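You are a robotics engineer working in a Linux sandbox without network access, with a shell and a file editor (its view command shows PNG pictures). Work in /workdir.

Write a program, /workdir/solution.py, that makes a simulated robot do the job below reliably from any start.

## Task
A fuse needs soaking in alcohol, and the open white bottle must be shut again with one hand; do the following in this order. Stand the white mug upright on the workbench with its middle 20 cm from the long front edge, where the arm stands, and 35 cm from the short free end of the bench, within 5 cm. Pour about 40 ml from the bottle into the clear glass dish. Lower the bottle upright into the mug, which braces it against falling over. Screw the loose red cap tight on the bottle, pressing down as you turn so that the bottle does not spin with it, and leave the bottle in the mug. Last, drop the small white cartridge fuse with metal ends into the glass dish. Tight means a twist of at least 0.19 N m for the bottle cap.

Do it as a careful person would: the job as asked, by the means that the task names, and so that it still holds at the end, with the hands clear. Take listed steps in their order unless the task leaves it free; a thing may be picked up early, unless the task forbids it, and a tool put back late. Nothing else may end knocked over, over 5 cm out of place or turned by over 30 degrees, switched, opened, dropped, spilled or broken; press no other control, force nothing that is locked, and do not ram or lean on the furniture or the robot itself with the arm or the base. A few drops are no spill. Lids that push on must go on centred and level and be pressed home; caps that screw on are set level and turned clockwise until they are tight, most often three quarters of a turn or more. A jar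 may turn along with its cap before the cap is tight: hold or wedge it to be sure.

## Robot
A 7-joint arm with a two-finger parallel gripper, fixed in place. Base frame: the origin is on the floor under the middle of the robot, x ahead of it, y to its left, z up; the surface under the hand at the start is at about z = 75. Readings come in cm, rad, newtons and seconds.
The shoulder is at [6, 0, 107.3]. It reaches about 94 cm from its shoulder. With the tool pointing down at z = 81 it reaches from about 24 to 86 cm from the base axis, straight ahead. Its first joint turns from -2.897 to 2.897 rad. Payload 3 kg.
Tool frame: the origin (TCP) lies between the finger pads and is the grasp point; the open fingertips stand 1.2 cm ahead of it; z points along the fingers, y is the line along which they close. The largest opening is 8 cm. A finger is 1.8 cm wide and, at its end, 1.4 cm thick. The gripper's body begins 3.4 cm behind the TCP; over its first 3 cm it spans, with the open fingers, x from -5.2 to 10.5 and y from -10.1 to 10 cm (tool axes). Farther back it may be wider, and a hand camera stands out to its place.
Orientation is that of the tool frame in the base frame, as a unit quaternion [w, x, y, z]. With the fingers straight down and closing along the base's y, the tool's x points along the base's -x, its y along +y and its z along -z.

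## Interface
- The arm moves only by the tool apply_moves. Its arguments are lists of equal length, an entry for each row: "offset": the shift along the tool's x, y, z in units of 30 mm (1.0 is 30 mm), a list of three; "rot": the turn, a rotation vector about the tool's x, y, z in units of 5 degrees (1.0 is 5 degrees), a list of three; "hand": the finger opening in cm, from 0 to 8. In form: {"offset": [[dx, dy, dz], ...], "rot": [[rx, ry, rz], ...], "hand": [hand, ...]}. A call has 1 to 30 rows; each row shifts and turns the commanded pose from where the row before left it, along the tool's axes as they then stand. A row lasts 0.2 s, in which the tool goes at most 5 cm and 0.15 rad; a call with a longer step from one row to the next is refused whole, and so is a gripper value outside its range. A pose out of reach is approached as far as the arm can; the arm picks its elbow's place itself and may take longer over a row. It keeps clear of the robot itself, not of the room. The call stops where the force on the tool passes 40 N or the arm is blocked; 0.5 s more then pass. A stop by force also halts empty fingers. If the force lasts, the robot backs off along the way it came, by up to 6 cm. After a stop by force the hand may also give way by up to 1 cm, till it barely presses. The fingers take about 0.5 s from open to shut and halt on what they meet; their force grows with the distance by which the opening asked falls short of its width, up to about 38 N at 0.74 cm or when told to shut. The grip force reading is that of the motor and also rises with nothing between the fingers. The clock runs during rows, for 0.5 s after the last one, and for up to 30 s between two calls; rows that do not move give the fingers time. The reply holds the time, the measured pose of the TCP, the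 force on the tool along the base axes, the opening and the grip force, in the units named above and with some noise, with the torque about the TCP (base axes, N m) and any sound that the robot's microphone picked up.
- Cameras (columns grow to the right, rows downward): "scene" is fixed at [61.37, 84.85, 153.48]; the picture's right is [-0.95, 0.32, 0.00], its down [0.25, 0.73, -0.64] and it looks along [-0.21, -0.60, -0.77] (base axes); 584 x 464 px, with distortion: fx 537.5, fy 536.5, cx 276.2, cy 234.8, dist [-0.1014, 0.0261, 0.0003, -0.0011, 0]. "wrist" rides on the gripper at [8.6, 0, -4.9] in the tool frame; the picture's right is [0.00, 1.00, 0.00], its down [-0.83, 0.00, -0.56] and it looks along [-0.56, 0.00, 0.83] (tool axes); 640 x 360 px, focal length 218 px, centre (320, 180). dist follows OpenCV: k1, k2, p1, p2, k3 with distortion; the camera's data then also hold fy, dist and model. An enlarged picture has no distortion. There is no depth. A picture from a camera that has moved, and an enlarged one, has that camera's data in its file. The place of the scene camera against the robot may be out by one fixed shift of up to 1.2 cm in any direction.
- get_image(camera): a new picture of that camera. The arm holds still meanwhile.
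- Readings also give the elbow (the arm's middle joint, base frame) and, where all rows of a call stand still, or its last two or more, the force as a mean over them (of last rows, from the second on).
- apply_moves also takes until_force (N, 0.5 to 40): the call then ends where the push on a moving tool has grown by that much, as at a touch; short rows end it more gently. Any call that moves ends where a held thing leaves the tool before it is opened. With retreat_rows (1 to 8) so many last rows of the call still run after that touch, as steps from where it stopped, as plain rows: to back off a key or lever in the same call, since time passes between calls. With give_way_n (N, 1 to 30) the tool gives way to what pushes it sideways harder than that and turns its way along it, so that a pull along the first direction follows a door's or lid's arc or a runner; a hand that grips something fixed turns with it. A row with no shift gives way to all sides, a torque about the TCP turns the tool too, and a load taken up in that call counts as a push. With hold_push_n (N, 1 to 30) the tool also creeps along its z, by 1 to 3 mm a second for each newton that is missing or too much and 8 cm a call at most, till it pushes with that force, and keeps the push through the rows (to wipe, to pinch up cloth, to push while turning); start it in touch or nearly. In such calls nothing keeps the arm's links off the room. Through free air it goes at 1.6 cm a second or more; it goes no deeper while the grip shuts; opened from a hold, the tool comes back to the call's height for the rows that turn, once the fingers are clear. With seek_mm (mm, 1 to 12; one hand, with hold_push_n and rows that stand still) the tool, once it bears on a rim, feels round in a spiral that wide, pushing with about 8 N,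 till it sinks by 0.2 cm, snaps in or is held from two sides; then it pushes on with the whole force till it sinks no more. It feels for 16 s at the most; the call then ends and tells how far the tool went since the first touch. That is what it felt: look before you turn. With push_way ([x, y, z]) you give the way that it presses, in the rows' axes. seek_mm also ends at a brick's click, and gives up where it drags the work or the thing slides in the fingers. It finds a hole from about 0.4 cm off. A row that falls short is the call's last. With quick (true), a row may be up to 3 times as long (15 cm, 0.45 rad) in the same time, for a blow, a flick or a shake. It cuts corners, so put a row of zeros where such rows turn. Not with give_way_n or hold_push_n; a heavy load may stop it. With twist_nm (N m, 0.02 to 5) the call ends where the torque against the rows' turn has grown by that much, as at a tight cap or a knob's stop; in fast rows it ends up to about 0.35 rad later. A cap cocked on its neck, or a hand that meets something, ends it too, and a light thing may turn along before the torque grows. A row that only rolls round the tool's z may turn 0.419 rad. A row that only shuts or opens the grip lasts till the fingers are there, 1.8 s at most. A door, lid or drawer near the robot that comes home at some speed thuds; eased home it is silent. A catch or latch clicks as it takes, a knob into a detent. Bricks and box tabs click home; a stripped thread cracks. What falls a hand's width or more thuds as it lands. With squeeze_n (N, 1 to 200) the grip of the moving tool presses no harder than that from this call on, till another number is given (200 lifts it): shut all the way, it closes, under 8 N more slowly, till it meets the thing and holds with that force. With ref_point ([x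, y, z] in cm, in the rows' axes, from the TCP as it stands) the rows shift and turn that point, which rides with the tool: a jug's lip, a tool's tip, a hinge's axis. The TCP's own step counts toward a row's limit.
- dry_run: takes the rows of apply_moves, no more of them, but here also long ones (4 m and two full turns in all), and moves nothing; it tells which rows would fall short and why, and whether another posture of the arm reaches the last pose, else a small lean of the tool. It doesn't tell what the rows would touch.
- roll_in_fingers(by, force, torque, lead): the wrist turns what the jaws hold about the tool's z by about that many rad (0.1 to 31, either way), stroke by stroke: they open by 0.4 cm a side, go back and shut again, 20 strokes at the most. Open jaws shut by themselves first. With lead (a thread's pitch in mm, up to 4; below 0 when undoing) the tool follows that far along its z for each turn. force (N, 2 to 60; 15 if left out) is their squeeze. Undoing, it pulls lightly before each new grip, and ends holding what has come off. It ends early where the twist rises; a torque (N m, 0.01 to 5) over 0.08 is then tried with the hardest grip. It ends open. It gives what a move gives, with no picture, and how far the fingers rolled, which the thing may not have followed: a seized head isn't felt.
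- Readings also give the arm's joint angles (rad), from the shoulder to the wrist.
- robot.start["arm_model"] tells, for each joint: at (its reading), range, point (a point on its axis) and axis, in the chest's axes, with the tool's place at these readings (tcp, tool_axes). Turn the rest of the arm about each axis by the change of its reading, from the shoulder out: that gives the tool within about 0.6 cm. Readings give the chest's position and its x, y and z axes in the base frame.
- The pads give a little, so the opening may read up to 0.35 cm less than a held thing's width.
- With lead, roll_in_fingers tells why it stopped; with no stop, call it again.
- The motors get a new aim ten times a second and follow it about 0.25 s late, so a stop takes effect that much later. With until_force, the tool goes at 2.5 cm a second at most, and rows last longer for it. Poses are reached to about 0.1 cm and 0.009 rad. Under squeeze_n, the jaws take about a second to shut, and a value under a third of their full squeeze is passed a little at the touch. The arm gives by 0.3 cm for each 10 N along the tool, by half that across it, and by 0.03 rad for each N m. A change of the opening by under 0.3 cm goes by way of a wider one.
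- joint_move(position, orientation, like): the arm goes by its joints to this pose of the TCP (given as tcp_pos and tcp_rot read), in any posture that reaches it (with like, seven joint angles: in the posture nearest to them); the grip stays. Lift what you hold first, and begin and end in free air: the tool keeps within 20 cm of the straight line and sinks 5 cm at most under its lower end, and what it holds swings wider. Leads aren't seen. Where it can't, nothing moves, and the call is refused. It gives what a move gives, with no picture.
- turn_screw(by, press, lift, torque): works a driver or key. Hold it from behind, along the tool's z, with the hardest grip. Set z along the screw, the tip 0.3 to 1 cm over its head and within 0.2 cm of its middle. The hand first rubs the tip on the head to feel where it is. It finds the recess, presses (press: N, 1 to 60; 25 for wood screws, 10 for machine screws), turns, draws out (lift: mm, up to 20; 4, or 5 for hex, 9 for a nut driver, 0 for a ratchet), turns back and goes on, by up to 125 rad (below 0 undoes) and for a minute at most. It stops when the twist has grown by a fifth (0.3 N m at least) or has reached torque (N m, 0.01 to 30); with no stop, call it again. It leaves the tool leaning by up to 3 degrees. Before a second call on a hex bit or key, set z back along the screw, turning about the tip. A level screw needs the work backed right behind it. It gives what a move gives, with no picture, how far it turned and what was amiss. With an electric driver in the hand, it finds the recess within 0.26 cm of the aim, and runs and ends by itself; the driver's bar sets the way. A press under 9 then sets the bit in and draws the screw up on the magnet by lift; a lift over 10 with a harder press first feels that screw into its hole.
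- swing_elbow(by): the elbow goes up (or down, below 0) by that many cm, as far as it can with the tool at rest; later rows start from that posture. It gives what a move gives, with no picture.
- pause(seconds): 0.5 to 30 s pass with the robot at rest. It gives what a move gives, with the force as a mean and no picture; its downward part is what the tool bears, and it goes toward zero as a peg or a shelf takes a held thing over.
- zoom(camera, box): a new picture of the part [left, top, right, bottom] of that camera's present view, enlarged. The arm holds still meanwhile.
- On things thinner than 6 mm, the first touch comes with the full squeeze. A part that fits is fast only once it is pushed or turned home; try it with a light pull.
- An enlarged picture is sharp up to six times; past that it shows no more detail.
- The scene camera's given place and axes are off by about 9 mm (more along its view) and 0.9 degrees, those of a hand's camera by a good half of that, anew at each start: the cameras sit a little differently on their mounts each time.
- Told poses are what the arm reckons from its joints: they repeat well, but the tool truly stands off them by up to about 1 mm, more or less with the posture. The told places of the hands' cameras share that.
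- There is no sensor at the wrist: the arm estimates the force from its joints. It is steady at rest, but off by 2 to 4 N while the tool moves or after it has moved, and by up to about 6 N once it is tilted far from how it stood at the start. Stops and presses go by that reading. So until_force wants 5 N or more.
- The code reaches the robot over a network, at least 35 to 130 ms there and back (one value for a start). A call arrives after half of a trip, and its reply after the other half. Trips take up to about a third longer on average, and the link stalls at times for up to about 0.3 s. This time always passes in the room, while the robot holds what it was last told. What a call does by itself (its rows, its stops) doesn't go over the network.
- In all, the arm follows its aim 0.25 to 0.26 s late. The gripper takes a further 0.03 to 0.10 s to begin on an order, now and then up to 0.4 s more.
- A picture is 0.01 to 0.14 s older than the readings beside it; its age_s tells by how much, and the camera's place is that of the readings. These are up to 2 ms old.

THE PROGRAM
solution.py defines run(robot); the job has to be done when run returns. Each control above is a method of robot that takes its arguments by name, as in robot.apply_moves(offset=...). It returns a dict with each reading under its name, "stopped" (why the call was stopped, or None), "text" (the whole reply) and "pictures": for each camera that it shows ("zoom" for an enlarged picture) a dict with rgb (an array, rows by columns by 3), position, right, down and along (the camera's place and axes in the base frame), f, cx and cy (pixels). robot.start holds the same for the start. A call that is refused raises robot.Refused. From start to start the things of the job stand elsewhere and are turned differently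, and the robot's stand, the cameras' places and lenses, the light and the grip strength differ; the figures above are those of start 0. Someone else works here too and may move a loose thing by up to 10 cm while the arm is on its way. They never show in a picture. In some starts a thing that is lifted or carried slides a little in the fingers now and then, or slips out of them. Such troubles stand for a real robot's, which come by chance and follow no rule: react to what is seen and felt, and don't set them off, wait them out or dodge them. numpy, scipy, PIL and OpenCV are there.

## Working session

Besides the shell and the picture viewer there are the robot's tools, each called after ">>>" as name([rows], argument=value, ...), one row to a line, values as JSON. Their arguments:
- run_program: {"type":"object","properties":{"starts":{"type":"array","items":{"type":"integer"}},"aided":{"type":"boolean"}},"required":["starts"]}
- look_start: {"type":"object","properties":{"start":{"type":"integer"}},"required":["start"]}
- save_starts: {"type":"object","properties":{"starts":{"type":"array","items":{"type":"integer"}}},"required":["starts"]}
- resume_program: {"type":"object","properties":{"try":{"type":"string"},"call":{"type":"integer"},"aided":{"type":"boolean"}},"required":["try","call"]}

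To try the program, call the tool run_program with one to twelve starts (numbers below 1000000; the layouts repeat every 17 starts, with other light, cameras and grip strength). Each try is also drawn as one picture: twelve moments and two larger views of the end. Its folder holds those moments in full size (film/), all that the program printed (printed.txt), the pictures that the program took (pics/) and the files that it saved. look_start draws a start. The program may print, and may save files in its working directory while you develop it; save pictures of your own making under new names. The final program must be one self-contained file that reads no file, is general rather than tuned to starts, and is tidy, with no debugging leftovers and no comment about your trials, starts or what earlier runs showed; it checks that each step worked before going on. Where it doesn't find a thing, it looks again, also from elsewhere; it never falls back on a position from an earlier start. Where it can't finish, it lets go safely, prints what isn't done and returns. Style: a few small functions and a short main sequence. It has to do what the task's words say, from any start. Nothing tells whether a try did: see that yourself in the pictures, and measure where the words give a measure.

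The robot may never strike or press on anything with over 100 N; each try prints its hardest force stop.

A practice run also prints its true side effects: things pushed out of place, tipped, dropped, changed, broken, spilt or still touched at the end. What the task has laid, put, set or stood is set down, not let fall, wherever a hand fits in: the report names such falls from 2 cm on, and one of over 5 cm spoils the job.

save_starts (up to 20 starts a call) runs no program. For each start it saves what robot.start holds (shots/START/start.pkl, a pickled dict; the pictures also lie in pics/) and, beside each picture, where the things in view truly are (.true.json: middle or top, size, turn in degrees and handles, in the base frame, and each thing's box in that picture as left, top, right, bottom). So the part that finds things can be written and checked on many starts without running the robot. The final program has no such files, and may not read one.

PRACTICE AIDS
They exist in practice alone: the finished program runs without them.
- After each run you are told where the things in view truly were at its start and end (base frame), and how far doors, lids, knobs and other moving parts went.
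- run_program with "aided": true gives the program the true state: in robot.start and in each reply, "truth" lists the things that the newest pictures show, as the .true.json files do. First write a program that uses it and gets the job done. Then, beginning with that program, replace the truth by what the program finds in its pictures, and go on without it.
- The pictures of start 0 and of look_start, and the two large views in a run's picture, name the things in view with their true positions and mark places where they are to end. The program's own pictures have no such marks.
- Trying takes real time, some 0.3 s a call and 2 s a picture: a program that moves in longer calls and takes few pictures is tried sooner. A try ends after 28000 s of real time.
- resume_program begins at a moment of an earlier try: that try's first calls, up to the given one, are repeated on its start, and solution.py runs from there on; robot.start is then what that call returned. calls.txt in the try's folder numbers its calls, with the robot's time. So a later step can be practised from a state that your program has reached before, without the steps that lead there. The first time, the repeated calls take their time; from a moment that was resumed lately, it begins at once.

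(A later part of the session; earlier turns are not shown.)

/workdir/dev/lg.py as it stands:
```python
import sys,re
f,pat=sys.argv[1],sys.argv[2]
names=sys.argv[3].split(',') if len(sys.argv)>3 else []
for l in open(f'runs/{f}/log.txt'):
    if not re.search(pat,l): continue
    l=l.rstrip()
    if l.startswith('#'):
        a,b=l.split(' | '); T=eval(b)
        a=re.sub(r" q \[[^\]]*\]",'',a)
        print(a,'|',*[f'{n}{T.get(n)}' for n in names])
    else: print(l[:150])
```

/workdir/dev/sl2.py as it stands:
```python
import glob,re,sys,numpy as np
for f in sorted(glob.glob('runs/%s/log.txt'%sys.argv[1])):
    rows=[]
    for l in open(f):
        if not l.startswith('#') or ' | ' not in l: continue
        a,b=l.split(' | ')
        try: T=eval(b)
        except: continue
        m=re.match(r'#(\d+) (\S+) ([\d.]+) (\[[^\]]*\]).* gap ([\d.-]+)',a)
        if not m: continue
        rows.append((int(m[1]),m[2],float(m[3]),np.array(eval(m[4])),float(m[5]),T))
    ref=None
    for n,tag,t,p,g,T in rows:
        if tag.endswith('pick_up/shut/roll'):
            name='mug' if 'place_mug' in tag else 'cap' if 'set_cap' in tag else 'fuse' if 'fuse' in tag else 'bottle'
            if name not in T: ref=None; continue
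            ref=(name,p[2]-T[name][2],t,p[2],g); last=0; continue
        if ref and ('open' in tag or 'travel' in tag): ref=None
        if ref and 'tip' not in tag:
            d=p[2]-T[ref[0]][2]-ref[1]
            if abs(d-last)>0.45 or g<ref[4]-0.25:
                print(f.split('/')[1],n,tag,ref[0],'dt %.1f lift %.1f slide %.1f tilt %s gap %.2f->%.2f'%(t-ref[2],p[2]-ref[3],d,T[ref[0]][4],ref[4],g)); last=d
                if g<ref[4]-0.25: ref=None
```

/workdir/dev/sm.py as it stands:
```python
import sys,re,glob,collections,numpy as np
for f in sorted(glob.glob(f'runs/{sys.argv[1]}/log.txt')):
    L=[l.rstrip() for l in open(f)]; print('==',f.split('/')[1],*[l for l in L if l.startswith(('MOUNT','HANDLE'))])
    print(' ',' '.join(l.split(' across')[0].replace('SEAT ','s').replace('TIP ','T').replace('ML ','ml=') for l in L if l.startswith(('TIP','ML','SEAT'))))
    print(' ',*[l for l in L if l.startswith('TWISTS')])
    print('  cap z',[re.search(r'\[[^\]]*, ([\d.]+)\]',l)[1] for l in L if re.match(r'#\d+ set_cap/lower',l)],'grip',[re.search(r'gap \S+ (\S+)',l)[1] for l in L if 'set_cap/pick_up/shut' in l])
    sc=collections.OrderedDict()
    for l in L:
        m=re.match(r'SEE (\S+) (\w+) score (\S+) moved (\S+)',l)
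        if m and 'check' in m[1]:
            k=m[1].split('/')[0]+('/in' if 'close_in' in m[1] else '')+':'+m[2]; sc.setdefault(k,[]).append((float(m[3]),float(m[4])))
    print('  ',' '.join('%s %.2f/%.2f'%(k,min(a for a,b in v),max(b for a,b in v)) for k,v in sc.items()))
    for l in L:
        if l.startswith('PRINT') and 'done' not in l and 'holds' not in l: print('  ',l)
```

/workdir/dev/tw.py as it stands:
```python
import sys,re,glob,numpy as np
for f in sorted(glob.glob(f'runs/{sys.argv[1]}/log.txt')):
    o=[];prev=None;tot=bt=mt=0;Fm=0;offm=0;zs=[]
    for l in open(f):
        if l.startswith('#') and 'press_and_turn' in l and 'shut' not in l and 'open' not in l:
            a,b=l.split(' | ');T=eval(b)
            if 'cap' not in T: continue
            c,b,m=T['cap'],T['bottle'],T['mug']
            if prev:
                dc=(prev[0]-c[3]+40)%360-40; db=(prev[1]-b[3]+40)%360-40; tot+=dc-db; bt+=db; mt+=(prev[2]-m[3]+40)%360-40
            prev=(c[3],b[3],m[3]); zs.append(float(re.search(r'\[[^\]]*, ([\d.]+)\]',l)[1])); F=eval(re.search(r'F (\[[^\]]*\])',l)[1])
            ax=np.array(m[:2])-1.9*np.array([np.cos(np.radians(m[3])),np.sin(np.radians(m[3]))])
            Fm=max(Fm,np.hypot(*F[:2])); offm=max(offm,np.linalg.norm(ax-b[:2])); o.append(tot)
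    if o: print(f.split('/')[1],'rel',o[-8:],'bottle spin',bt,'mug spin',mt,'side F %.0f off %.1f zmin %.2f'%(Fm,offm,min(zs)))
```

>>> run_program(starts=[6,7,23,24,33,34,35,38], aided=true)

```text
start 6: the program ran to its end; ended at 420 s after 274 calls; force stops 0; side effects: none; picture: runs/022_start6/film.png
truly, at the start (base frame, cm): mug middle [54.6, -19.4, 79.7], turned 93.0 degrees; workbench top top [89.0, -25.0, 75.0], turned -180.0 degrees; alcohol bottle middle [64.8, 15.2, 80.9], turned 27.0 degrees; glass dish middle [70.3, -7.8, 76.6], turned -7.0 degrees; cartridge fuse middle [57.0, 12.0, 75.3], turned 180.0 degrees
truly, at the end (base frame, cm): mug middle [67.4, 27.8, 79.7], turned 88.0 degrees; workbench top top [89.0, -25.0, 75.0], turned -180.0 degrees; alcohol bottle middle [67.1, 26.3, 81.6], turned 46.0 degrees; glass dish middle [70.3, -7.8, 76.6], turned -7.0 degrees; solder wire dispenser middle [78.6, -12.7, 75.8], turned 2.0 degrees; sensor board middle [87.0, -13.0, 75.6], turned -96.0 degrees; controller board middle [87.0, 0.0, 75.8], turned -83.0 degrees; bottle cap middle [67.1, 26.3, 87.1], turned -105.0 degrees; soldering iron middle [97.8, -23.9, 79.4], turned -90.0 degrees; extractor rotor middle [102.8, -12.0, 81.5], turned to 0.0 degrees (shut 0.0, open 360.0); fume extractor middle [103.5, -12.0, 82.4], turned -90.0 degrees; soldering iron cord middle [87.1, -33.8, 75.7]; antistatic brush middle [97.2, 11.0, 75.6], turned -172.0 degrees; cross screwdriver middle [89.0, 18.5, 76.5], turned -175.0 degrees; soldering iron stand middle [100.5, -24.0, 77.9], turned 180.0 degrees
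truly, parts that move: fume extractor switch turns from -12 (shut) to 12 (open) degrees: -12 at the start, -12 to -12 on the way, -12 at the end; extractor rotor turns from 0 (shut) to 360 (open) degrees: 0 at the start, 0 to 0 on the way, 0 at the end
place_mug: the mug has been moved
The dish holds about 39 ml.
All done.

start 7: the program ran to its end; ended at 450 s after 290 calls; force stops 0; side effects: none; picture: runs/022_start7/film.png
truly, at the start (base frame, cm): mug middle [58.9, 19.9, 79.7], turned -79.0 degrees; workbench top top [77.1, 41.7, 75.0], turned -135.0 degrees; alcohol bottle middle [38.4, 49.6, 80.9], turned 175.0 degrees; glass dish middle [49.0, 39.5, 76.6], turned -14.0 degrees; cartridge fuse middle [28.3, 45.3, 75.3], turned -135.0 degrees; bottle cap middle [40.3, 33.2, 75.7], turned -135.0 degrees
truly, at the end (base frame, cm): mug middle [25.3, 62.6, 79.7], turned -79.0 degrees; alcohol bottle middle [24.8, 64.1, 81.6], turned -116.0 degrees; glass dish middle [49.0, 39.5, 76.6], turned -14.0 degrees; solder wire dispenser middle [61.0, 43.0, 75.8], turned 47.0 degrees; controller board middle [58.0, 58.0, 75.8], turned -38.0 degrees; sensor board middle [67.2, 48.8, 75.6], turned -51.0 degrees; bottle cap middle [24.8, 64.1, 87.1], turned -28.0 degrees; extractor rotor middle [77.6, 60.7, 81.5], turned to 0.0 degrees (shut 0.0, open 360.0); fume extractor middle [78.1, 61.2, 82.4], turned -45.0 degrees; cross screwdriver middle [46.3, 72.5, 76.5], turned -130.0 degrees; antistatic brush middle [57.4, 73.0, 75.6], turned -127.0 degrees
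truly, parts that move: fume extractor switch turns from -12 (shut) to 12 (open) degrees: -12 at the start, -12 to -12 on the way, -12 at the end; extractor rotor turns from 0 (shut) to 360 (open) degrees: 0 at the start, 0 to 0 on the way, 0 at the end; temperature knob turns from 0 (shut) to 240 (open) degrees: 0 at the start, 0 to 0 on the way, 0 at the end
pour: the bottle slid in the fingers
The dish holds about 38 ml.
All done.

start 23: the program ran to its end; ended at 371 s after 243 calls; force stops 0; side effects: none; picture: runs/022_start23/film.png
truly, at the start (base frame, cm): mug middle [54.6, -19.4, 79.7], turned 93.0 degrees; workbench top top [89.0, -25.0, 75.0], turned -180.0 degrees; alcohol bottle middle [64.8, 15.2, 80.9], turned 27.0 degrees; glass dish middle [70.3, -7.8, 76.6], turned -7.0 degrees; cartridge fuse middle [57.0, 12.0, 75.3], turned 180.0 degrees; bottle cap middle [57.0, -5.0, 75.7], turned -180.0 degrees
truly, at the end (base frame, cm): mug middle [67.6, 27.7, 79.7], turned 92.0 degrees; alcohol bottle middle [67.1, 26.1, 81.6], turned 71.0 degrees; glass dish middle [70.3, -7.8, 76.6], turned -6.0 degrees; solder wire dispenser middle [78.6, -12.7, 75.8], turned 2.0 degrees; sensor board middle [87.0, -13.0, 75.6], turned -96.0 degrees; controller board middle [87.0, 0.0, 75.8], turned -83.0 degrees; bottle cap middle [67.1, 26.1, 87.1], turned -77.0 degrees; extractor rotor middle [102.8, -12.0, 81.5], turned to 0.0 degrees (shut 0.0, open 360.0); fume extractor middle [103.5, -12.0, 82.4], turned -90.0 degrees; antistatic brush middle [97.2, 11.0, 75.6], turned -172.0 degrees; cross screwdriver middle [89.0, 18.5, 76.5], turned -175.0 degrees
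truly, parts that move: fume extractor switch turns from -12 (shut) to 12 (open) degrees: -12 at the start, -12 to -12 on the way, -12 at the end; extractor rotor turns from 0 (shut) to 360 (open) degrees: 0 at the start, 0 to 0 on the way, 0 at the end
The dish holds about 39 ml.
All done.

start 24: the program ran to its end; ended at 418 s after 275 calls; force stops 1, the hardest at 42 N; side effects: none; picture: runs/022_start24/film.png
truly, at the start (base frame, cm): mug middle [58.9, 19.9, 79.7], turned -79.0 degrees; workbench top top [77.1, 41.7, 75.0], turned -135.0 degrees; alcohol bottle middle [38.4, 49.6, 80.9], turned 175.0 degrees; glass dish middle [49.0, 39.5, 76.6], turned -14.0 degrees; cartridge fuse middle [28.3, 45.3, 75.3], turned -135.0 degrees
truly, at the end (base frame, cm): mug middle [25.7, 62.5, 79.7], turned -71.0 degrees; workbench top top [77.1, 41.7, 75.0], turned -135.0 degrees; alcohol bottle middle [25.0, 64.1, 81.6], turned -140.0 degrees; glass dish middle [50.3, 34.3, 76.6], turned -17.0 degrees; solder wire dispenser middle [61.0, 43.0, 75.8], turned 47.0 degrees; sensor board middle [67.2, 48.8, 75.6], turned -51.0 degrees; controller board middle [58.0, 58.0, 75.8], turned -38.0 degrees; fume extractor switch middle [78.9, 55.9, 88.3], turned to -12.0 degrees (shut -12.0, open 12.0); soldering iron middle [82.5, 48.7, 79.4], turned -45.0 degrees; soldering iron cord middle [82.0, 34.2, 75.7]; bottle cap middle [25.0, 64.1, 87.1], turned -9.0 degrees; extractor rotor middle [77.6, 60.7, 81.5], turned to 0.0 degrees (shut 0.0, open 360.0); fume extractor middle [78.1, 61.2, 82.4], turned -45.0 degrees; soldering iron stand middle [84.5, 50.6, 77.9], turned -135.0 degrees
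truly, parts that move: fume extractor switch turns from -12 (shut) to 12 (open) degrees: -12 at the start, -12 to -12 on the way, -12 at the end; extractor rotor turns from 0 (shut) to 360 (open) degrees: 0 at the start, 0 to 0 on the way, 0 at the end
pour: the bottle slipped out of the fingers
The dish holds about 42 ml.
All done.

start 33: the program ran to its end; ended at 386 s after 251 calls; force stops 1, the hardest at 40 N; side effects: none; picture: runs/022_start33/film.png
truly, at the start (base frame, cm): mug middle [72.6, 18.7, 79.7], turned -78.0 degrees; workbench top top [87.7, 38.2, 75.0], turned -135.0 degrees; alcohol bottle middle [49.1, 55.0, 80.9], turned -65.0 degrees; glass dish middle [59.6, 24.7, 76.6], turned 57.0 degrees; cartridge fuse middle [38.9, 41.7, 75.3], turned -135.0 degrees
truly, at the end (base frame, cm): mug middle [35.9, 59.1, 79.7], turned -76.0 degrees; workbench top top [87.7, 38.2, 75.0], turned -135.0 degrees; alcohol bottle middle [35.3, 60.6, 81.6], turned 2.0 degrees; glass dish middle [59.6, 24.7, 76.6], turned 57.0 degrees; solder wire dispenser middle [71.6, 39.5, 75.8], turned 47.0 degrees; sensor board middle [77.8, 45.3, 75.6], turned -51.0 degrees; controller board middle [68.6, 54.5, 75.8], turned -38.0 degrees; soldering iron cord middle [92.6, 30.7, 75.7]; fume extractor switch middle [89.5, 52.3, 88.3], turned to -12.0 degrees (shut -12.0, open 12.0); soldering iron middle [93.1, 45.1, 79.4], turned -45.0 degrees
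truly, parts that move: fume extractor switch turns from -12 (shut) to 12 (open) degrees: -12 at the start, -12 to -12 on the way, -12 at the end; extractor rotor turns from 0 (shut) to 360 (open) degrees: 0 at the start, 0 to 0 on the way, 0 at the end
The dish holds about 45 ml.
All done.

start 34: the program ran to its end; ended at 376 s after 251 calls; force stops 0; side effects: none; picture: runs/022_start34/film.png
truly, at the start (base frame, cm): mug middle [68.0, 27.9, 79.7], turned -56.0 degrees; workbench top top [80.6, 45.3, 75.0], turned -135.0 degrees; alcohol bottle middle [49.4, 50.3, 80.9], turned -127.0 degrees; glass dish middle [52.3, 31.5, 76.6], turned -153.0 degrees; cartridge fuse middle [31.8, 48.8, 75.3], turned -135.0 degrees; bottle cap middle [43.8, 36.8, 75.7], turned -135.0 degrees
truly, at the end (base frame, cm): mug middle [28.9, 66.6, 79.7], turned -56.0 degrees; workbench top top [80.6, 45.3, 75.0], turned -135.0 degrees; alcohol bottle middle [27.7, 67.9, 81.6], turned -63.0 degrees; glass dish middle [52.3, 31.5, 76.6], turned -153.0 degrees; solder wire dispenser middle [64.6, 46.5, 75.8], turned 47.0 degrees; sensor board middle [70.7, 52.3, 75.6], turned -51.0 degrees; controller board middle [61.5, 61.5, 75.8], turned -38.0 degrees; soldering iron cord middle [85.5, 37.7, 75.7]; fume extractor switch middle [82.5, 59.4, 88.3], turned to -12.0 degrees (shut -12.0, open 12.0); soldering iron middle [86.0, 52.2, 79.4], turned -45.0 degrees
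truly, parts that move: fume extractor switch turns from -12 (shut) to 12 (open) degrees: -12 at the start, -12 to -12 on the way, -12 at the end; extractor rotor turns from 0 (shut) to 360 (open) degrees: 0 at the start, 0 to 0 on the way, 0 at the end; temperature knob turns from 0 (shut) to 240 (open) degrees: 0 at the start, 0 to 0 on the way, 0 at the end
pour: the bottle slid in the fingers
The dish holds about 41 ml.
All done.

start 35: the program ran to its end; ended at 355 s after 226 calls; force stops 0; side effects: none; picture: runs/022_start35/film.png
truly, at the start (base frame, cm): mug middle [63.0, 20.9, 79.7], turned 89.0 degrees; workbench top top [80.6, 38.2, 75.0], turned -135.0 degrees; alcohol bottle middle [50.1, 42.7, 80.9], turned -179.0 degrees; glass dish middle [39.8, 37.4, 76.6], turned -118.0 degrees; cartridge fuse middle [31.8, 41.7, 75.3], turned -135.0 degrees; bottle cap middle [43.8, 29.7, 75.7], turned -135.0 degrees
truly, at the end (base frame, cm): mug middle [29.4, 60.4, 79.7], turned 86.0 degrees; workbench top top [80.6, 38.2, 75.0], turned -135.0 degrees; alcohol bottle middle [29.1, 58.5, 81.6], turned -107.0 degrees; glass dish middle [39.8, 37.4, 76.6], turned -118.0 degrees; bottle cap middle [29.1, 58.5, 87.1], turned -60.0 degrees; solder wire dispenser middle [64.6, 39.5, 75.8], turned 47.0 degrees; controller board middle [61.5, 54.5, 75.8], turned -38.0 degrees; sensor board middle [70.7, 45.3, 75.6], turned -51.0 degrees; cross screwdriver middle [49.8, 69.0, 76.5], turned -130.0 degrees; antistatic brush middle [60.9, 69.5, 75.6], turned -127.0 degrees
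truly, parts that move: fume extractor switch turns from -12 (shut) to 12 (open) degrees: -12 at the start, -12 to -12 on the way, -12 at the end; extractor rotor turns from 0 (shut) to 360 (open) degrees: 0 at the start, 0 to 0 on the way, 0 at the end
The dish holds about 41 ml.
All done.

start 38: the program ran to its end; ended at 403 s after 263 calls; force stops 0; side effects: none; picture: runs/022_start38/film.png
truly, at the start (base frame, cm): mug middle [58.4, 12.1, 79.7], turned -37.0 degrees; workbench top top [80.6, 38.2, 75.0], turned -135.0 degrees; alcohol bottle middle [43.3, 50.6, 80.9], turned -84.0 degrees; glass dish middle [47.7, 19.8, 76.6], turned 63.0 degrees; cartridge fuse middle [31.8, 41.7, 75.3], turned -135.0 degrees; bottle cap middle [43.8, 29.7, 75.7], turned -135.0 degrees
truly, at the end (base frame, cm): mug middle [29.7, 59.6, 79.7], turned -26.0 degrees; workbench top top [80.6, 38.2, 75.0], turned -135.0 degrees; glass dish middle [47.7, 19.8, 76.6], turned 63.0 degrees; solder wire dispenser middle [64.6, 39.5, 75.8], turned 47.0 degrees; sensor board middle [70.7, 45.3, 75.6], turned -51.0 degrees
truly, parts that move: fume extractor switch turns from -12 (shut) to 12 (open) degrees: -12 at the start, -12 to -12 on the way, -12 at the end; extractor rotor turns from 0 (shut) to 360 (open) degrees: 0 at the start, 0 to 0 on the way, 0 at the end
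place_mug: the mug has been moved
The dish holds about 41 ml.
All done.
```

```bash
cd /workdir; python3 dev/sm.py '022*' | cut -c1-420; python3 dev/tw.py '022*'; python3 dev/sl2.py '022*'; grep -h 'passed\|force on the tool' runs/022_start{24,33}/log.txt | grep -v 'changed by' | cut -d'|' -f1 | cut -c1-260
```

```text
== 022_start23 MOUNT [-0.76 -0.15  0.16  0.09 -0.3   0.06] 1.7s HANDLE 96 93.0
  s0.11,0.0 mug s0.41,-0.2 bottle s-0.37,-0.2 bottle s-0.34,-0.2 bottle s-0.31,-0.0 bottle ml=0.0 s-0.36,-0.2 bottle T73.0 T=73.2 ml=0.0 s-0.31,-0.2 bottle T78.2 T=78.3 ml=10.6 s-0.29,-0.2 bottle T82.2 T=82.1 ml=32.7 s-0.34,-0.2 bottle T83.5 T=83.1 ml=38.9 s0.78,-0.4 bottle
  TWISTS 0 3 9 4 11 6 2 4 10 0 TWISTS 20 27 22 22 23
  cap z ['88.05'] grip ['32.6']
   place_mug:mug 1.58/0.09 place_mug/in:mug 1.12/0.13 pour/in:bottle 1.26/0.13 pour:dish 1.40/0.12 lower_bottle/in:bottle 1.27/0.11 lower_bottle:mug 1.59/0.11 set_cap/in:cap 1.53/0.07 set_cap:bottle 1.29/0.01 tighten_cap/in:cap 1.52/0.05 drop_fuse/in:fuse 1.79/0.24 drop_fuse:dish 1.34/0.05 drop_fuse:fuse 1.24/0.28
== 022_start24 MOUNT [ 0.07 -0.14 -1.87 -0.28 -0.09  0.3 ] 1.2s HANDLE 284 -79.0
  s0.18,0.0 mug s0.28,-0.2 bottle s-0.30,-0.2 bottle s-0.30,-0.4 bottle s-0.27,-0.2 bottle ml=0.0 s-0.28,-0.2 bottle T73.0 s-0.24,0.0 bottle s-0.28,-0.2 bottle s-0.30,-0.2 bottle ml=0.0 s-0.31,-0.2 bottle T73.0 T=72.9 ml=0.0 s-0.28,-0.2 bottle T77.9 T=78.0 ml=14.1 s-0.33,-0.2 bottle T81.2 T=80.9 ml=28.3 s-0.30,-0.2 bottle T83.0 T=83.0 ml=42.4 s0.39,-0.2 bottle
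  TWISTS 1 -13 -12 -8 -12 -10 -11 0 -13 3 TWISTS 11 10 21 20 21
  cap z ['88.13'] grip ['42.7']
   place_mug:mug 1.54/0.14 place_mug/in:mug 1.13/0.13 pour/in:bottle 1.28/0.15 pour:dish 1.32/0.14 lower_bottle/in:bottle 1.27/0.03 lower_bottle:mug 1.59/0.17 set_cap/in:cap 1.53/0.10 set_cap:bottle 1.29/0.08 tighten_cap/in:cap 1.51/0.08 drop_fuse/in:fuse 1.91/0.22 drop_fuse:dish 1.36/0.06 drop_fuse:fuse 1.31/0.36
   PRINT pour: the bottle slipped out of the fingers
== 022_start33 MOUNT [ 0.06  0.09  1.23 -0.16  0.01  0.52] 2.0s HANDLE 280 -78.0
  s0.79,-0.2 mug s0.49,-0.2 bottle s-0.31,-0.0 bottle s-0.38,-0.2 bottle s-0.38,0.0 bottle ml=0.0 s-0.36,0.0 bottle T73.0 T=72.9 ml=0.0 s-0.37,0.0 bottle T77.9 T=77.6 ml=11.5 s-0.37,0.0 bottle T81.4 T=80.8 ml=28.3 s-0.45,-0.2 bottle T83.0 T=82.4 ml=36.2 s-0.47,-0.2 bottle T83.4 T=83.4 ml=45.1 s0.44,-0.2 bottle
  TWISTS -8 1 -18 -8 1 -9 6 -10 7 -2 TWISTS 7 14 18 18 9
  cap z ['88.17'] grip ['36.9']
   place_mug:mug 1.51/0.44 place_mug/in:mug 1.00/0.16 pour/in:bottle 1.28/0.26 pour:dish 1.30/0.14 lower_bottle/in:bottle 1.26/0.09 lower_bottle:mug 1.53/0.13 set_cap/in:cap 1.53/0.09 set_cap:bottle 1.29/0.08 tighten_cap/in:cap 1.51/0.19 drop_fuse/in:fuse 1.75/0.28 drop_fuse:dish 1.26/0.06 drop_fuse:fuse 1.30/0.36
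== 022_start34 MOUNT [ 0.8  -0.69 -0.56 -0.41 -0.33  0.7 ] 1.8s HANDLE 304 -56.0
  s-0.03,0.0 mug s-0.21,0.0 bottle s-0.21,-2.6 bottle s-0.28,0.0 bottle s-0.30,0.0 bottle s-0.28,0.0 bottle ml=0.0 s-0.32,-0.0 bottle T73.0 T=73.0 ml=0.0 s-0.31,0.0 bottle T78.0 T=77.7 ml=9.7 s-0.33,0.0 bottle T81.8 T=81.8 ml=33.6 s-0.25,-0.0 bottle T83.0 T=82.9 ml=40.6 s0.03,0.0 bottle
  TWISTS -6 -6 -3 2 -27 -21 -9 -26 -7 -20 TWISTS -15 0 10 9 -7
  cap z ['88.05'] grip ['40.5']
   place_mug:mug 1.50/0.40 place_mug/in:mug 1.11/0.08 pour/in:bottle 1.28/0.11 pour:dish 1.39/0.08 lower_bottle/in:bottle 1.28/0.07 lower_bottle:mug 1.54/0.12 set_cap/in:cap 1.52/0.09 set_cap:bottle 1.28/0.06 tighten_cap/in:cap 1.51/0.05 drop_fuse/in:fuse 1.84/0.16 drop_fuse:dish 1.32/0.03 drop_fuse:fuse 1.29/0.94
   PRINT pour: the bottle slid in the fingers
== 022_start35 MOUNT [ 0.15  0.06  0.69 -0.1  -0.33  0.03] 1.9s HANDLE 88 89.0
  s0.69,-0.4 mug s-0.31,-0.2 bottle s-0.32,-0.2 bottle s-0.37,-0.2 bottle ml=0.0 s-0.35,0.0 bottle T73.0 T=73.3 ml=0.0 s-0.41,-0.2 bottle T78.3 T=78.1 ml=12.4 s-0.41,-0.2 bottle T81.7 T=81.8 ml=35.3 s-0.36,-0.2 bottle T82.8 T=82.5 ml=40.6 s0.44,-0.2 bottle
  TWISTS 13 15 9 10 12 18 14 14 18 19 TWISTS 32 32 22 30 42
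  cap z ['88.96', '88.12'] grip ['32.8']
   place_mug:mug 1.49/0.41 place_mug/in:mug 1.09/0.17 pour/in:bottle 1.28/0.09 pour:dish 1.43/0.13 lower_bottle/in:bottle 1.27/0.06 lower_bottle:mug 1.51/0.13 set_cap/in:cap 1.53/0.09 set_cap:bottle 1.27/0.05 tighten_cap/in:cap 1.52/0.14 drop_fuse/in:fuse 1.90/0.22 drop_fuse:dish 1.37/0.04 drop_fuse:fuse 1.13/1.49
== 022_start38 MOUNT [-0.59  0.28  0.83  0.64 -0.01 -0.09] 2.0s HANDLE 320 -37.0 HANDLE 332 -27.0
  s0.20,0.0 mug s0.34,-0.2 bottle s-0.38,-0.0 bottle s-0.36,-0.2 bottle s-0.36,0.0 bottle ml=0.0 s-0.43,-0.2 bottle T73.0 T=72.7 ml=0.0 s-0.37,0.0 bottle T77.7 T=77.9 ml=8.0 s-0.36,-0.0 bottle T82.2 T=82.4 ml=34.5 s-0.38,-0.0 bottle T83.5 T=83.3 ml=40.6 s0.19,-0.0 bottle
  TWISTS -3 -27 -10 -14 -12 -33 -10 -19 -17 -25 TWISTS -12 2 0 6 4
  cap z ['88.17'] grip ['32.8']
   place_mug:mug 1.54/0.18 place_mug/in:mug 0.11/1.92 pour/in:bottle 1.27/0.23 pour:dish 1.29/0.11 lower_bottle/in:bottle 1.28/0.02 lower_bottle:mug 1.54/0.04 set_cap/in:cap 1.53/0.10 set_cap:bottle 1.28/0.03 tighten_cap/in:cap 1.52/0.10 drop_fuse/in:fuse 1.77/0.16 drop_fuse:dish 1.30/0.05 drop_fuse:fuse 1.23/0.59
   PRINT place_mug: the mug has been moved
== 022_start6 MOUNT [-0.09  0.33 -0.51 -0.68 -0.03  0.44] 1.5s HANDLE 96 93.0 HANDLE 96 92.0
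  s-0.13,0.0 mug s0.38,-0.2 bottle s-0.39,-0.2 bottle s-0.38,-0.2 bottle s-0.37,-0.2 bottle ml=0.0 s-0.33,-0.2 bottle T73.0 T=73.1 ml=0.0 s-0.30,-0.2 bottle T78.1 T=78.1 ml=9.7 s-0.37,-0.2 bottle T82.2 T=82.0 ml=32.7 s-0.32,-0.2 bottle T83.3 T=83.6 ml=38.9 s0.71,-0.4 bottle
  TWISTS -5 13 -3 16 18 4 -1 -3 2 -28 TWISTS 7 10 -9 0 6 5 14 15 -2 11 17 23
  cap z ['88.04'] grip ['24.8']
   place_mug:mug 1.52/0.19 place_mug/in:mug 0.09/1.92 pour/in:bottle 1.25/0.10 pour:dish 1.20/0.10 lower_bottle/in:bottle 1.26/0.05 lower_bottle:mug 1.53/0.12 set_cap/in:cap 1.53/0.05 set_cap:bottle 1.27/0.04 tighten_cap/in:cap 1.52/0.09 drop_fuse/in:fuse 1.70/0.14 drop_fuse:dish 1.35/0.08 drop_fuse:fuse 1.22/0.33
   PRINT place_mug: the mug has been moved
== 022_start7 MOUNT [-0.1   0.26  0.03  0.41 -0.17 -0.24] 1.9s HANDLE 280 -79.0
  s0.08,0.0 mug s0.46,-0.2 bottle s-0.33,0.0 bottle s-0.32,0.0 bottle s-0.36,-0.0 bottle ml=0.0 s-0.42,-0.2 bottle T73.0 T=73.1 ml=0.0 s-0.32,0.0 bottle T78.1 T=78.3 ml=8.0 s-0.40,-0.6 bottle s-0.31,-0.2 bottle s-0.20,0.0 bottle s-0.25,-0.2 bottle ml=8.0 s-0.26,-0.2 bottle T73.8 T=73.7 ml=7.1 s-0.29,-0.2 bottle T78.2 T=77.8 ml=13.3 s-0.30,-0.2 bottle T81.2 T=80.9 ml=27.4 s-0.26,-0.2 bottle T83.2 T=82.8 ml=38.0 s0.34,
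  TWISTS 1 16 6 4 9 18 17 18 9 18 TWISTS 17 25 27 27 23
  cap z ['88.08'] grip ['26.4']
   place_mug:mug 1.50/0.34 place_mug/in:mug 1.12/0.17 pour/in:bottle 1.26/0.10 pour:dish 1.29/0.11 lower_bottle/in:bottle 1.28/0.06 lower_bottle:mug 1.55/0.15 set_cap/in:cap 1.53/0.05 set_cap:bottle 1.28/0.02 tighten_cap/in:cap 1.51/0.09 drop_fuse/in:fuse 1.89/0.23 drop_fuse:dish 1.42/0.12 drop_fuse:fuse 1.34/0.24
   PRINT pour: the bottle slid in the fingers
022_start23 rel [195.0, 252.0, 255.0, 258.0, 259.0, 260.0, 260.0, 259.0] bottle spin 29.0 mug spin 1.0 side F 5 off 0.6 zmin 87.74
022_start24 rel [198.0, 255.0, 258.0, 260.0, 260.0, 261.0, 262.0, 261.0] bottle spin 27.0 mug spin 2.0 side F 3 off 0.3 zmin 87.81
022_start33 rel [197.0, 253.0, 256.0, 259.0, 262.0, 263.0, 263.0, 263.0] bottle spin 26.0 mug spin 1.0 side F 6 off 0.5 zmin 87.71
022_start34 rel [196.0, 253.0, 255.0, 257.0, 259.0, 259.0, 261.0, 260.0] bottle spin 28.0 mug spin 1.0 side F 5 off 0.4 zmin 87.76
022_start35 rel [196.0, 252.0, 255.0, 258.0, 259.0, 261.0, 260.0, 261.0] bottle spin 28.0 mug spin 1.0 side F 3 off 0.2 zmin 87.58
022_start38 rel [197.0, 254.0, 255.0, 258.0, 260.0, 261.0, 261.0, 261.0] bottle spin 24.0 mug spin 1.0 side F 4 off 0.3 zmin 87.56
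022_start6 rel [262.0, 262.0, 262.0, 263.0, 262.0, 262.0, 262.0, 262.0] bottle spin 54.0 mug spin 3.0 side F 3 off 0.5 zmin 87.49
022_start7 rel [195.0, 253.0, 255.0, 257.0, 258.0, 260.0, 260.0, 261.0] bottle spin 25.0 mug spin 1.0 side F 4 off 0.5 zmin 87.55
022_start34 62 pour/carry/move bottle dt 2.7 lift 4.5 slide 2.8 tilt 0 gap 5.54->5.50
022_start7 103 let_go/carry/move bottle dt 45.2 lift 3.6 slide 0.5 tilt 1 gap 5.48->5.43
022_start7 104 let_go/carry/move bottle dt 47.0 lift 3.6 slide 1.0 tilt 0 gap 5.48->5.43
#88 pour/fill/tip/tip/sweep 122.2 [38.87, 43.99, 85.85] F [-1.0, -0.5, 2.2] tz 0.11 gap 0.0 33.6 q [0.986, 0.407, 0.133, 2.183, -1.223, 0.946, -0.707] stopped in row 12: the force on the tool passed its limit at 42 N (the  
#149 lower_bottle/take_by_neck/pick_up/shut/roll 233.9 [49.0, 39.03, 86.58] F [1.1, -3.1, -0.5] tz -0.15 gap 2.56 37.1 q [0.798, 0.398, -0.061, 2.107, 0.044, 0.639, -0.267] stopped in row 1: the force on the tool passed its limit at 40 N (the   
```

```bash
cd /workdir; python3 dev/lg.py 022_start24 '^#(7[0-9]|8[0-9]|9[0-9]|10[0-5]) ' bottle,dish | cut -c1-420; grep '^#88 ' runs/022_start24/log.txt | cut -c1-50; grep -n '^ *88' runs/022_start24/calls.txt | cut -c1-600; echo; python3 dev/lg.py 022_start33 '^#(14[4-9]|15[0-2]) ' bottle | cut -c1-330; grep '^ *149' runs/022_start33/calls.txt | cut -c1-600
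```

```text
#70 pour/take_from_side/pick_up/close_in/move 102.9 [29.01, 43.27, 84.51] F [-0.9, -0.6, 0.8] tz 0.18 gap 8.02 0.1   | bottle(35.4, 42.0, 80.9, 175.0, 0) dish(49.0, 39.5, 76.6, -14.0, 0)
#73 pour/take_from_side/pick_up/close_in/move 105.0 [31.7, 42.65, 83.09] F [-1.4, -0.6, 2.1] tz 0.17 gap 8.02 0.1   | bottle(35.4, 42.0, 80.9, 175.0, 0) dish(49.0, 39.5, 76.6, -14.0, 0)
#75 pour/take_from_side/pick_up/close_in/move 106.6 [33.46, 42.51, 82.11] F [-0.8, -0.7, 2.5] tz 0.21 gap 8.02 0.1   | bottle(35.4, 42.0, 80.9, 175.0, 0) dish(49.0, 39.5, 76.6, -14.0, 0)
#77 pour/take_from_side/pick_up/close_in/move 108.1 [35.26, 42.1, 81.19] F [-2.0, -0.7, 2.5] tz 0.19 gap 8.02 0.1   | bottle(35.4, 42.0, 80.9, 175.0, 0) dish(49.0, 39.5, 76.6, -14.0, 0)
#78 pour/take_from_side/pick_up/shut/roll 109.6 [35.27, 42.1, 81.2] F [-1.8, -0.1, 2.5] tz 0.17 gap 5.47 43.2   | bottle(35.4, 42.0, 80.9, 174.0, 0) dish(49.0, 39.5, 76.6, -14.0, 0)
#80 pour/carry/move 111.5 [35.29, 42.05, 84.76] F [-2.2, -0.8, 0.7] tz 0.13 gap 5.47 43.1   | bottle(35.4, 42.0, 84.5, 174.0, 0) dish(49.0, 39.5, 76.6, -14.0, 0)
#82 pour/carry/move 113.4 [37.04, 44.13, 84.58] F [-0.7, -0.7, 0.6] tz 0.2 gap 5.47 43.0   | bottle(37.2, 44.1, 84.3, 164.0, 0) dish(49.0, 39.5, 76.6, -14.0, 0)
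#84 pour/move 115.0 [37.15, 44.17, 83.81] F [-1.2, -0.4, 0.5] tz 0.27 gap 5.47 42.8   | bottle(37.3, 44.1, 83.6, 164.0, 0) dish(49.0, 39.5, 76.6, -14.0, 0)
#87 pour/fill/tip/tip/sweep 119.3 [43.67, 41.65, 84.06] F [-1.3, -0.7, 0.6] tz 0.0 gap 0.0 33.2 stopped in row 14: the held thing left the tool; the commanded pose is  | bottle(40.2, 43.1, 80.9, 146.0, 0) dish(50.3, 34.3, 76.6, -17.0, 0)
#88 pour/fill/tip/tip/sweep 122.2 [38.87, 43.99, 85.85] F [-1.0, -0.5, 2.2] tz 0.11 gap 0.0 33.6 stopped in row 12: the force on the tool passed its limit at 42 N (the  | bottle(37.0, 44.5, 81.4, 147.0, 18) dish(50.3, 34.3, 76.6, -17.0, 0)
#89 let_go/back_off/open/roll 123.4 [38.95, 43.95, 85.89] F [-0.5, -0.5, 4.7] tz 0.05 gap 8.02 0.0   | bottle(37.0, 44.5, 81.4, 147.0, 18) dish(50.3, 34.3, 76.6, -17.0, 0)
#90 let_go/back_off 124.6 [34.1, 45.81, 90.52] F [-0.9, -0.4, 1.2] tz 0.03 gap 8.02 0.0   | bottle(38.9, 43.4, 80.9, 150.0, 0) dish(50.3, 34.3, 76.6, -17.0, 0)
#91 pour/find/look_down/travel 125.8 [34.14, 45.78, 97.94] F [-1.5, 0.5, 0.5] tz 0.0 gap 8.02 0.0   | bottle(38.9, 43.4, 80.9, 150.0, 0) dish(50.3, 34.3, 76.6, -17.0, 0)
#92 pour/find/look_down/travel 128.0 [35.5, 42.02, 109.0] F [-0.1, -0.8, 0.3] tz -0.08 gap 8.02 0.1   | bottle(38.9, 43.4, 80.9, 150.0, 0) dish(50.3, 34.3, 76.6, -17.0, 0)
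#100 pour/take_from_side/pick_up/close_in/travel 133.9 [32.43, 43.61, 98.02] F [-0.9, -0.6, 0.2] tz -0.03 gap 8.02 0.0   | bottle(38.9, 43.4, 80.9, 150.0, 0) dish(50.3, 34.3, 76.6, -17.0, 0)
#101 pour/take_from_side/pick_up/close_in/move 136.3 [32.45, 43.6, 98.07] F [-0.2, -0.1, 2.9] tz 0.03 gap 8.02 0.1   | bottle(38.9, 43.4, 80.9, 150.0, 0) dish(50.3, 34.3, 76.6, -17.0, 0)
#102 pour/take_from_side/pick_up/close_in/move 142.3 [32.49, 43.58, 84.36] F [-1.1, 1.0, 2.2] tz 0.08 gap 8.02 0.0   | bottle(38.9, 43.4, 80.9, 150.0, 0) dish(50.3, 34.3, 76.6, -17.0, 0)
#105 pour/take_from_side/pick_up/close_in/move 144.4 [35.18, 43.57, 83.13] F [-1.8, -0.3, 2.2] tz 0.12 gap 8.02 0.0   | bottle(38.9, 43.4, 80.9, 150.0, 0) dish(50.3, 34.3, 76.6, -17.0, 0)
#88 pour/fill/tip/tip/sweep 122.2 [38.87, 43.99, 8
88:88 122.2 s apply_moves

#144 lower_bottle/take_by_neck/pick_up/close_in/move 230.0 [48.96, 39.06, 90.52] F [0.8, -4.1, 0.3] tz -0.03 gap 5.0 0.0   | bottle(48.9, 39.0, 80.9, -66.0, 0)
#146 lower_bottle/take_by_neck/pick_up/close_in/move 231.5 [48.95, 38.97, 88.56] F [2.3, -3.1, -0.1] tz 0.04 gap 5.0 0.0   | bottle(48.9, 39.0, 80.9, -66.0, 0)
#148 lower_bottle/take_by_neck/pick_up/close_in/move 233.0 [48.97, 39.01, 86.48] F [1.2, -2.9, -1.6] tz -0.06 gap 5.0 0.0   | bottle(48.9, 39.0, 80.9, -66.0, 0)
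#149 lower_bottle/take_by_neck/pick_up/shut/roll 233.9 [49.0, 39.03, 86.58] F [1.1, -3.1, -0.5] tz -0.15 gap 2.56 37.1 stopped in row 1: the force on the tool passed its limit at 40 N (the   | bottle(48.9, 39.0, 80.9, -66.0, 0)
#150 lower_bottle/carry/move 236.2 [48.97, 38.99, 99.14] F [1.7, -0.7, -0.8] tz -0.06 gap 2.56 37.1   | bottle(48.9, 38.9, 93.5, -66.0, 0)
#152 lower_bottle/carry/move 240.8 [30.01, 64.0, 99.22] F [1.5, -1.2, -1.2] tz 0.08 gap 2.56 36.7   | bottle(30.1, 64.0, 93.5, 29.0, 0)
149 233.9 s apply_moves
```

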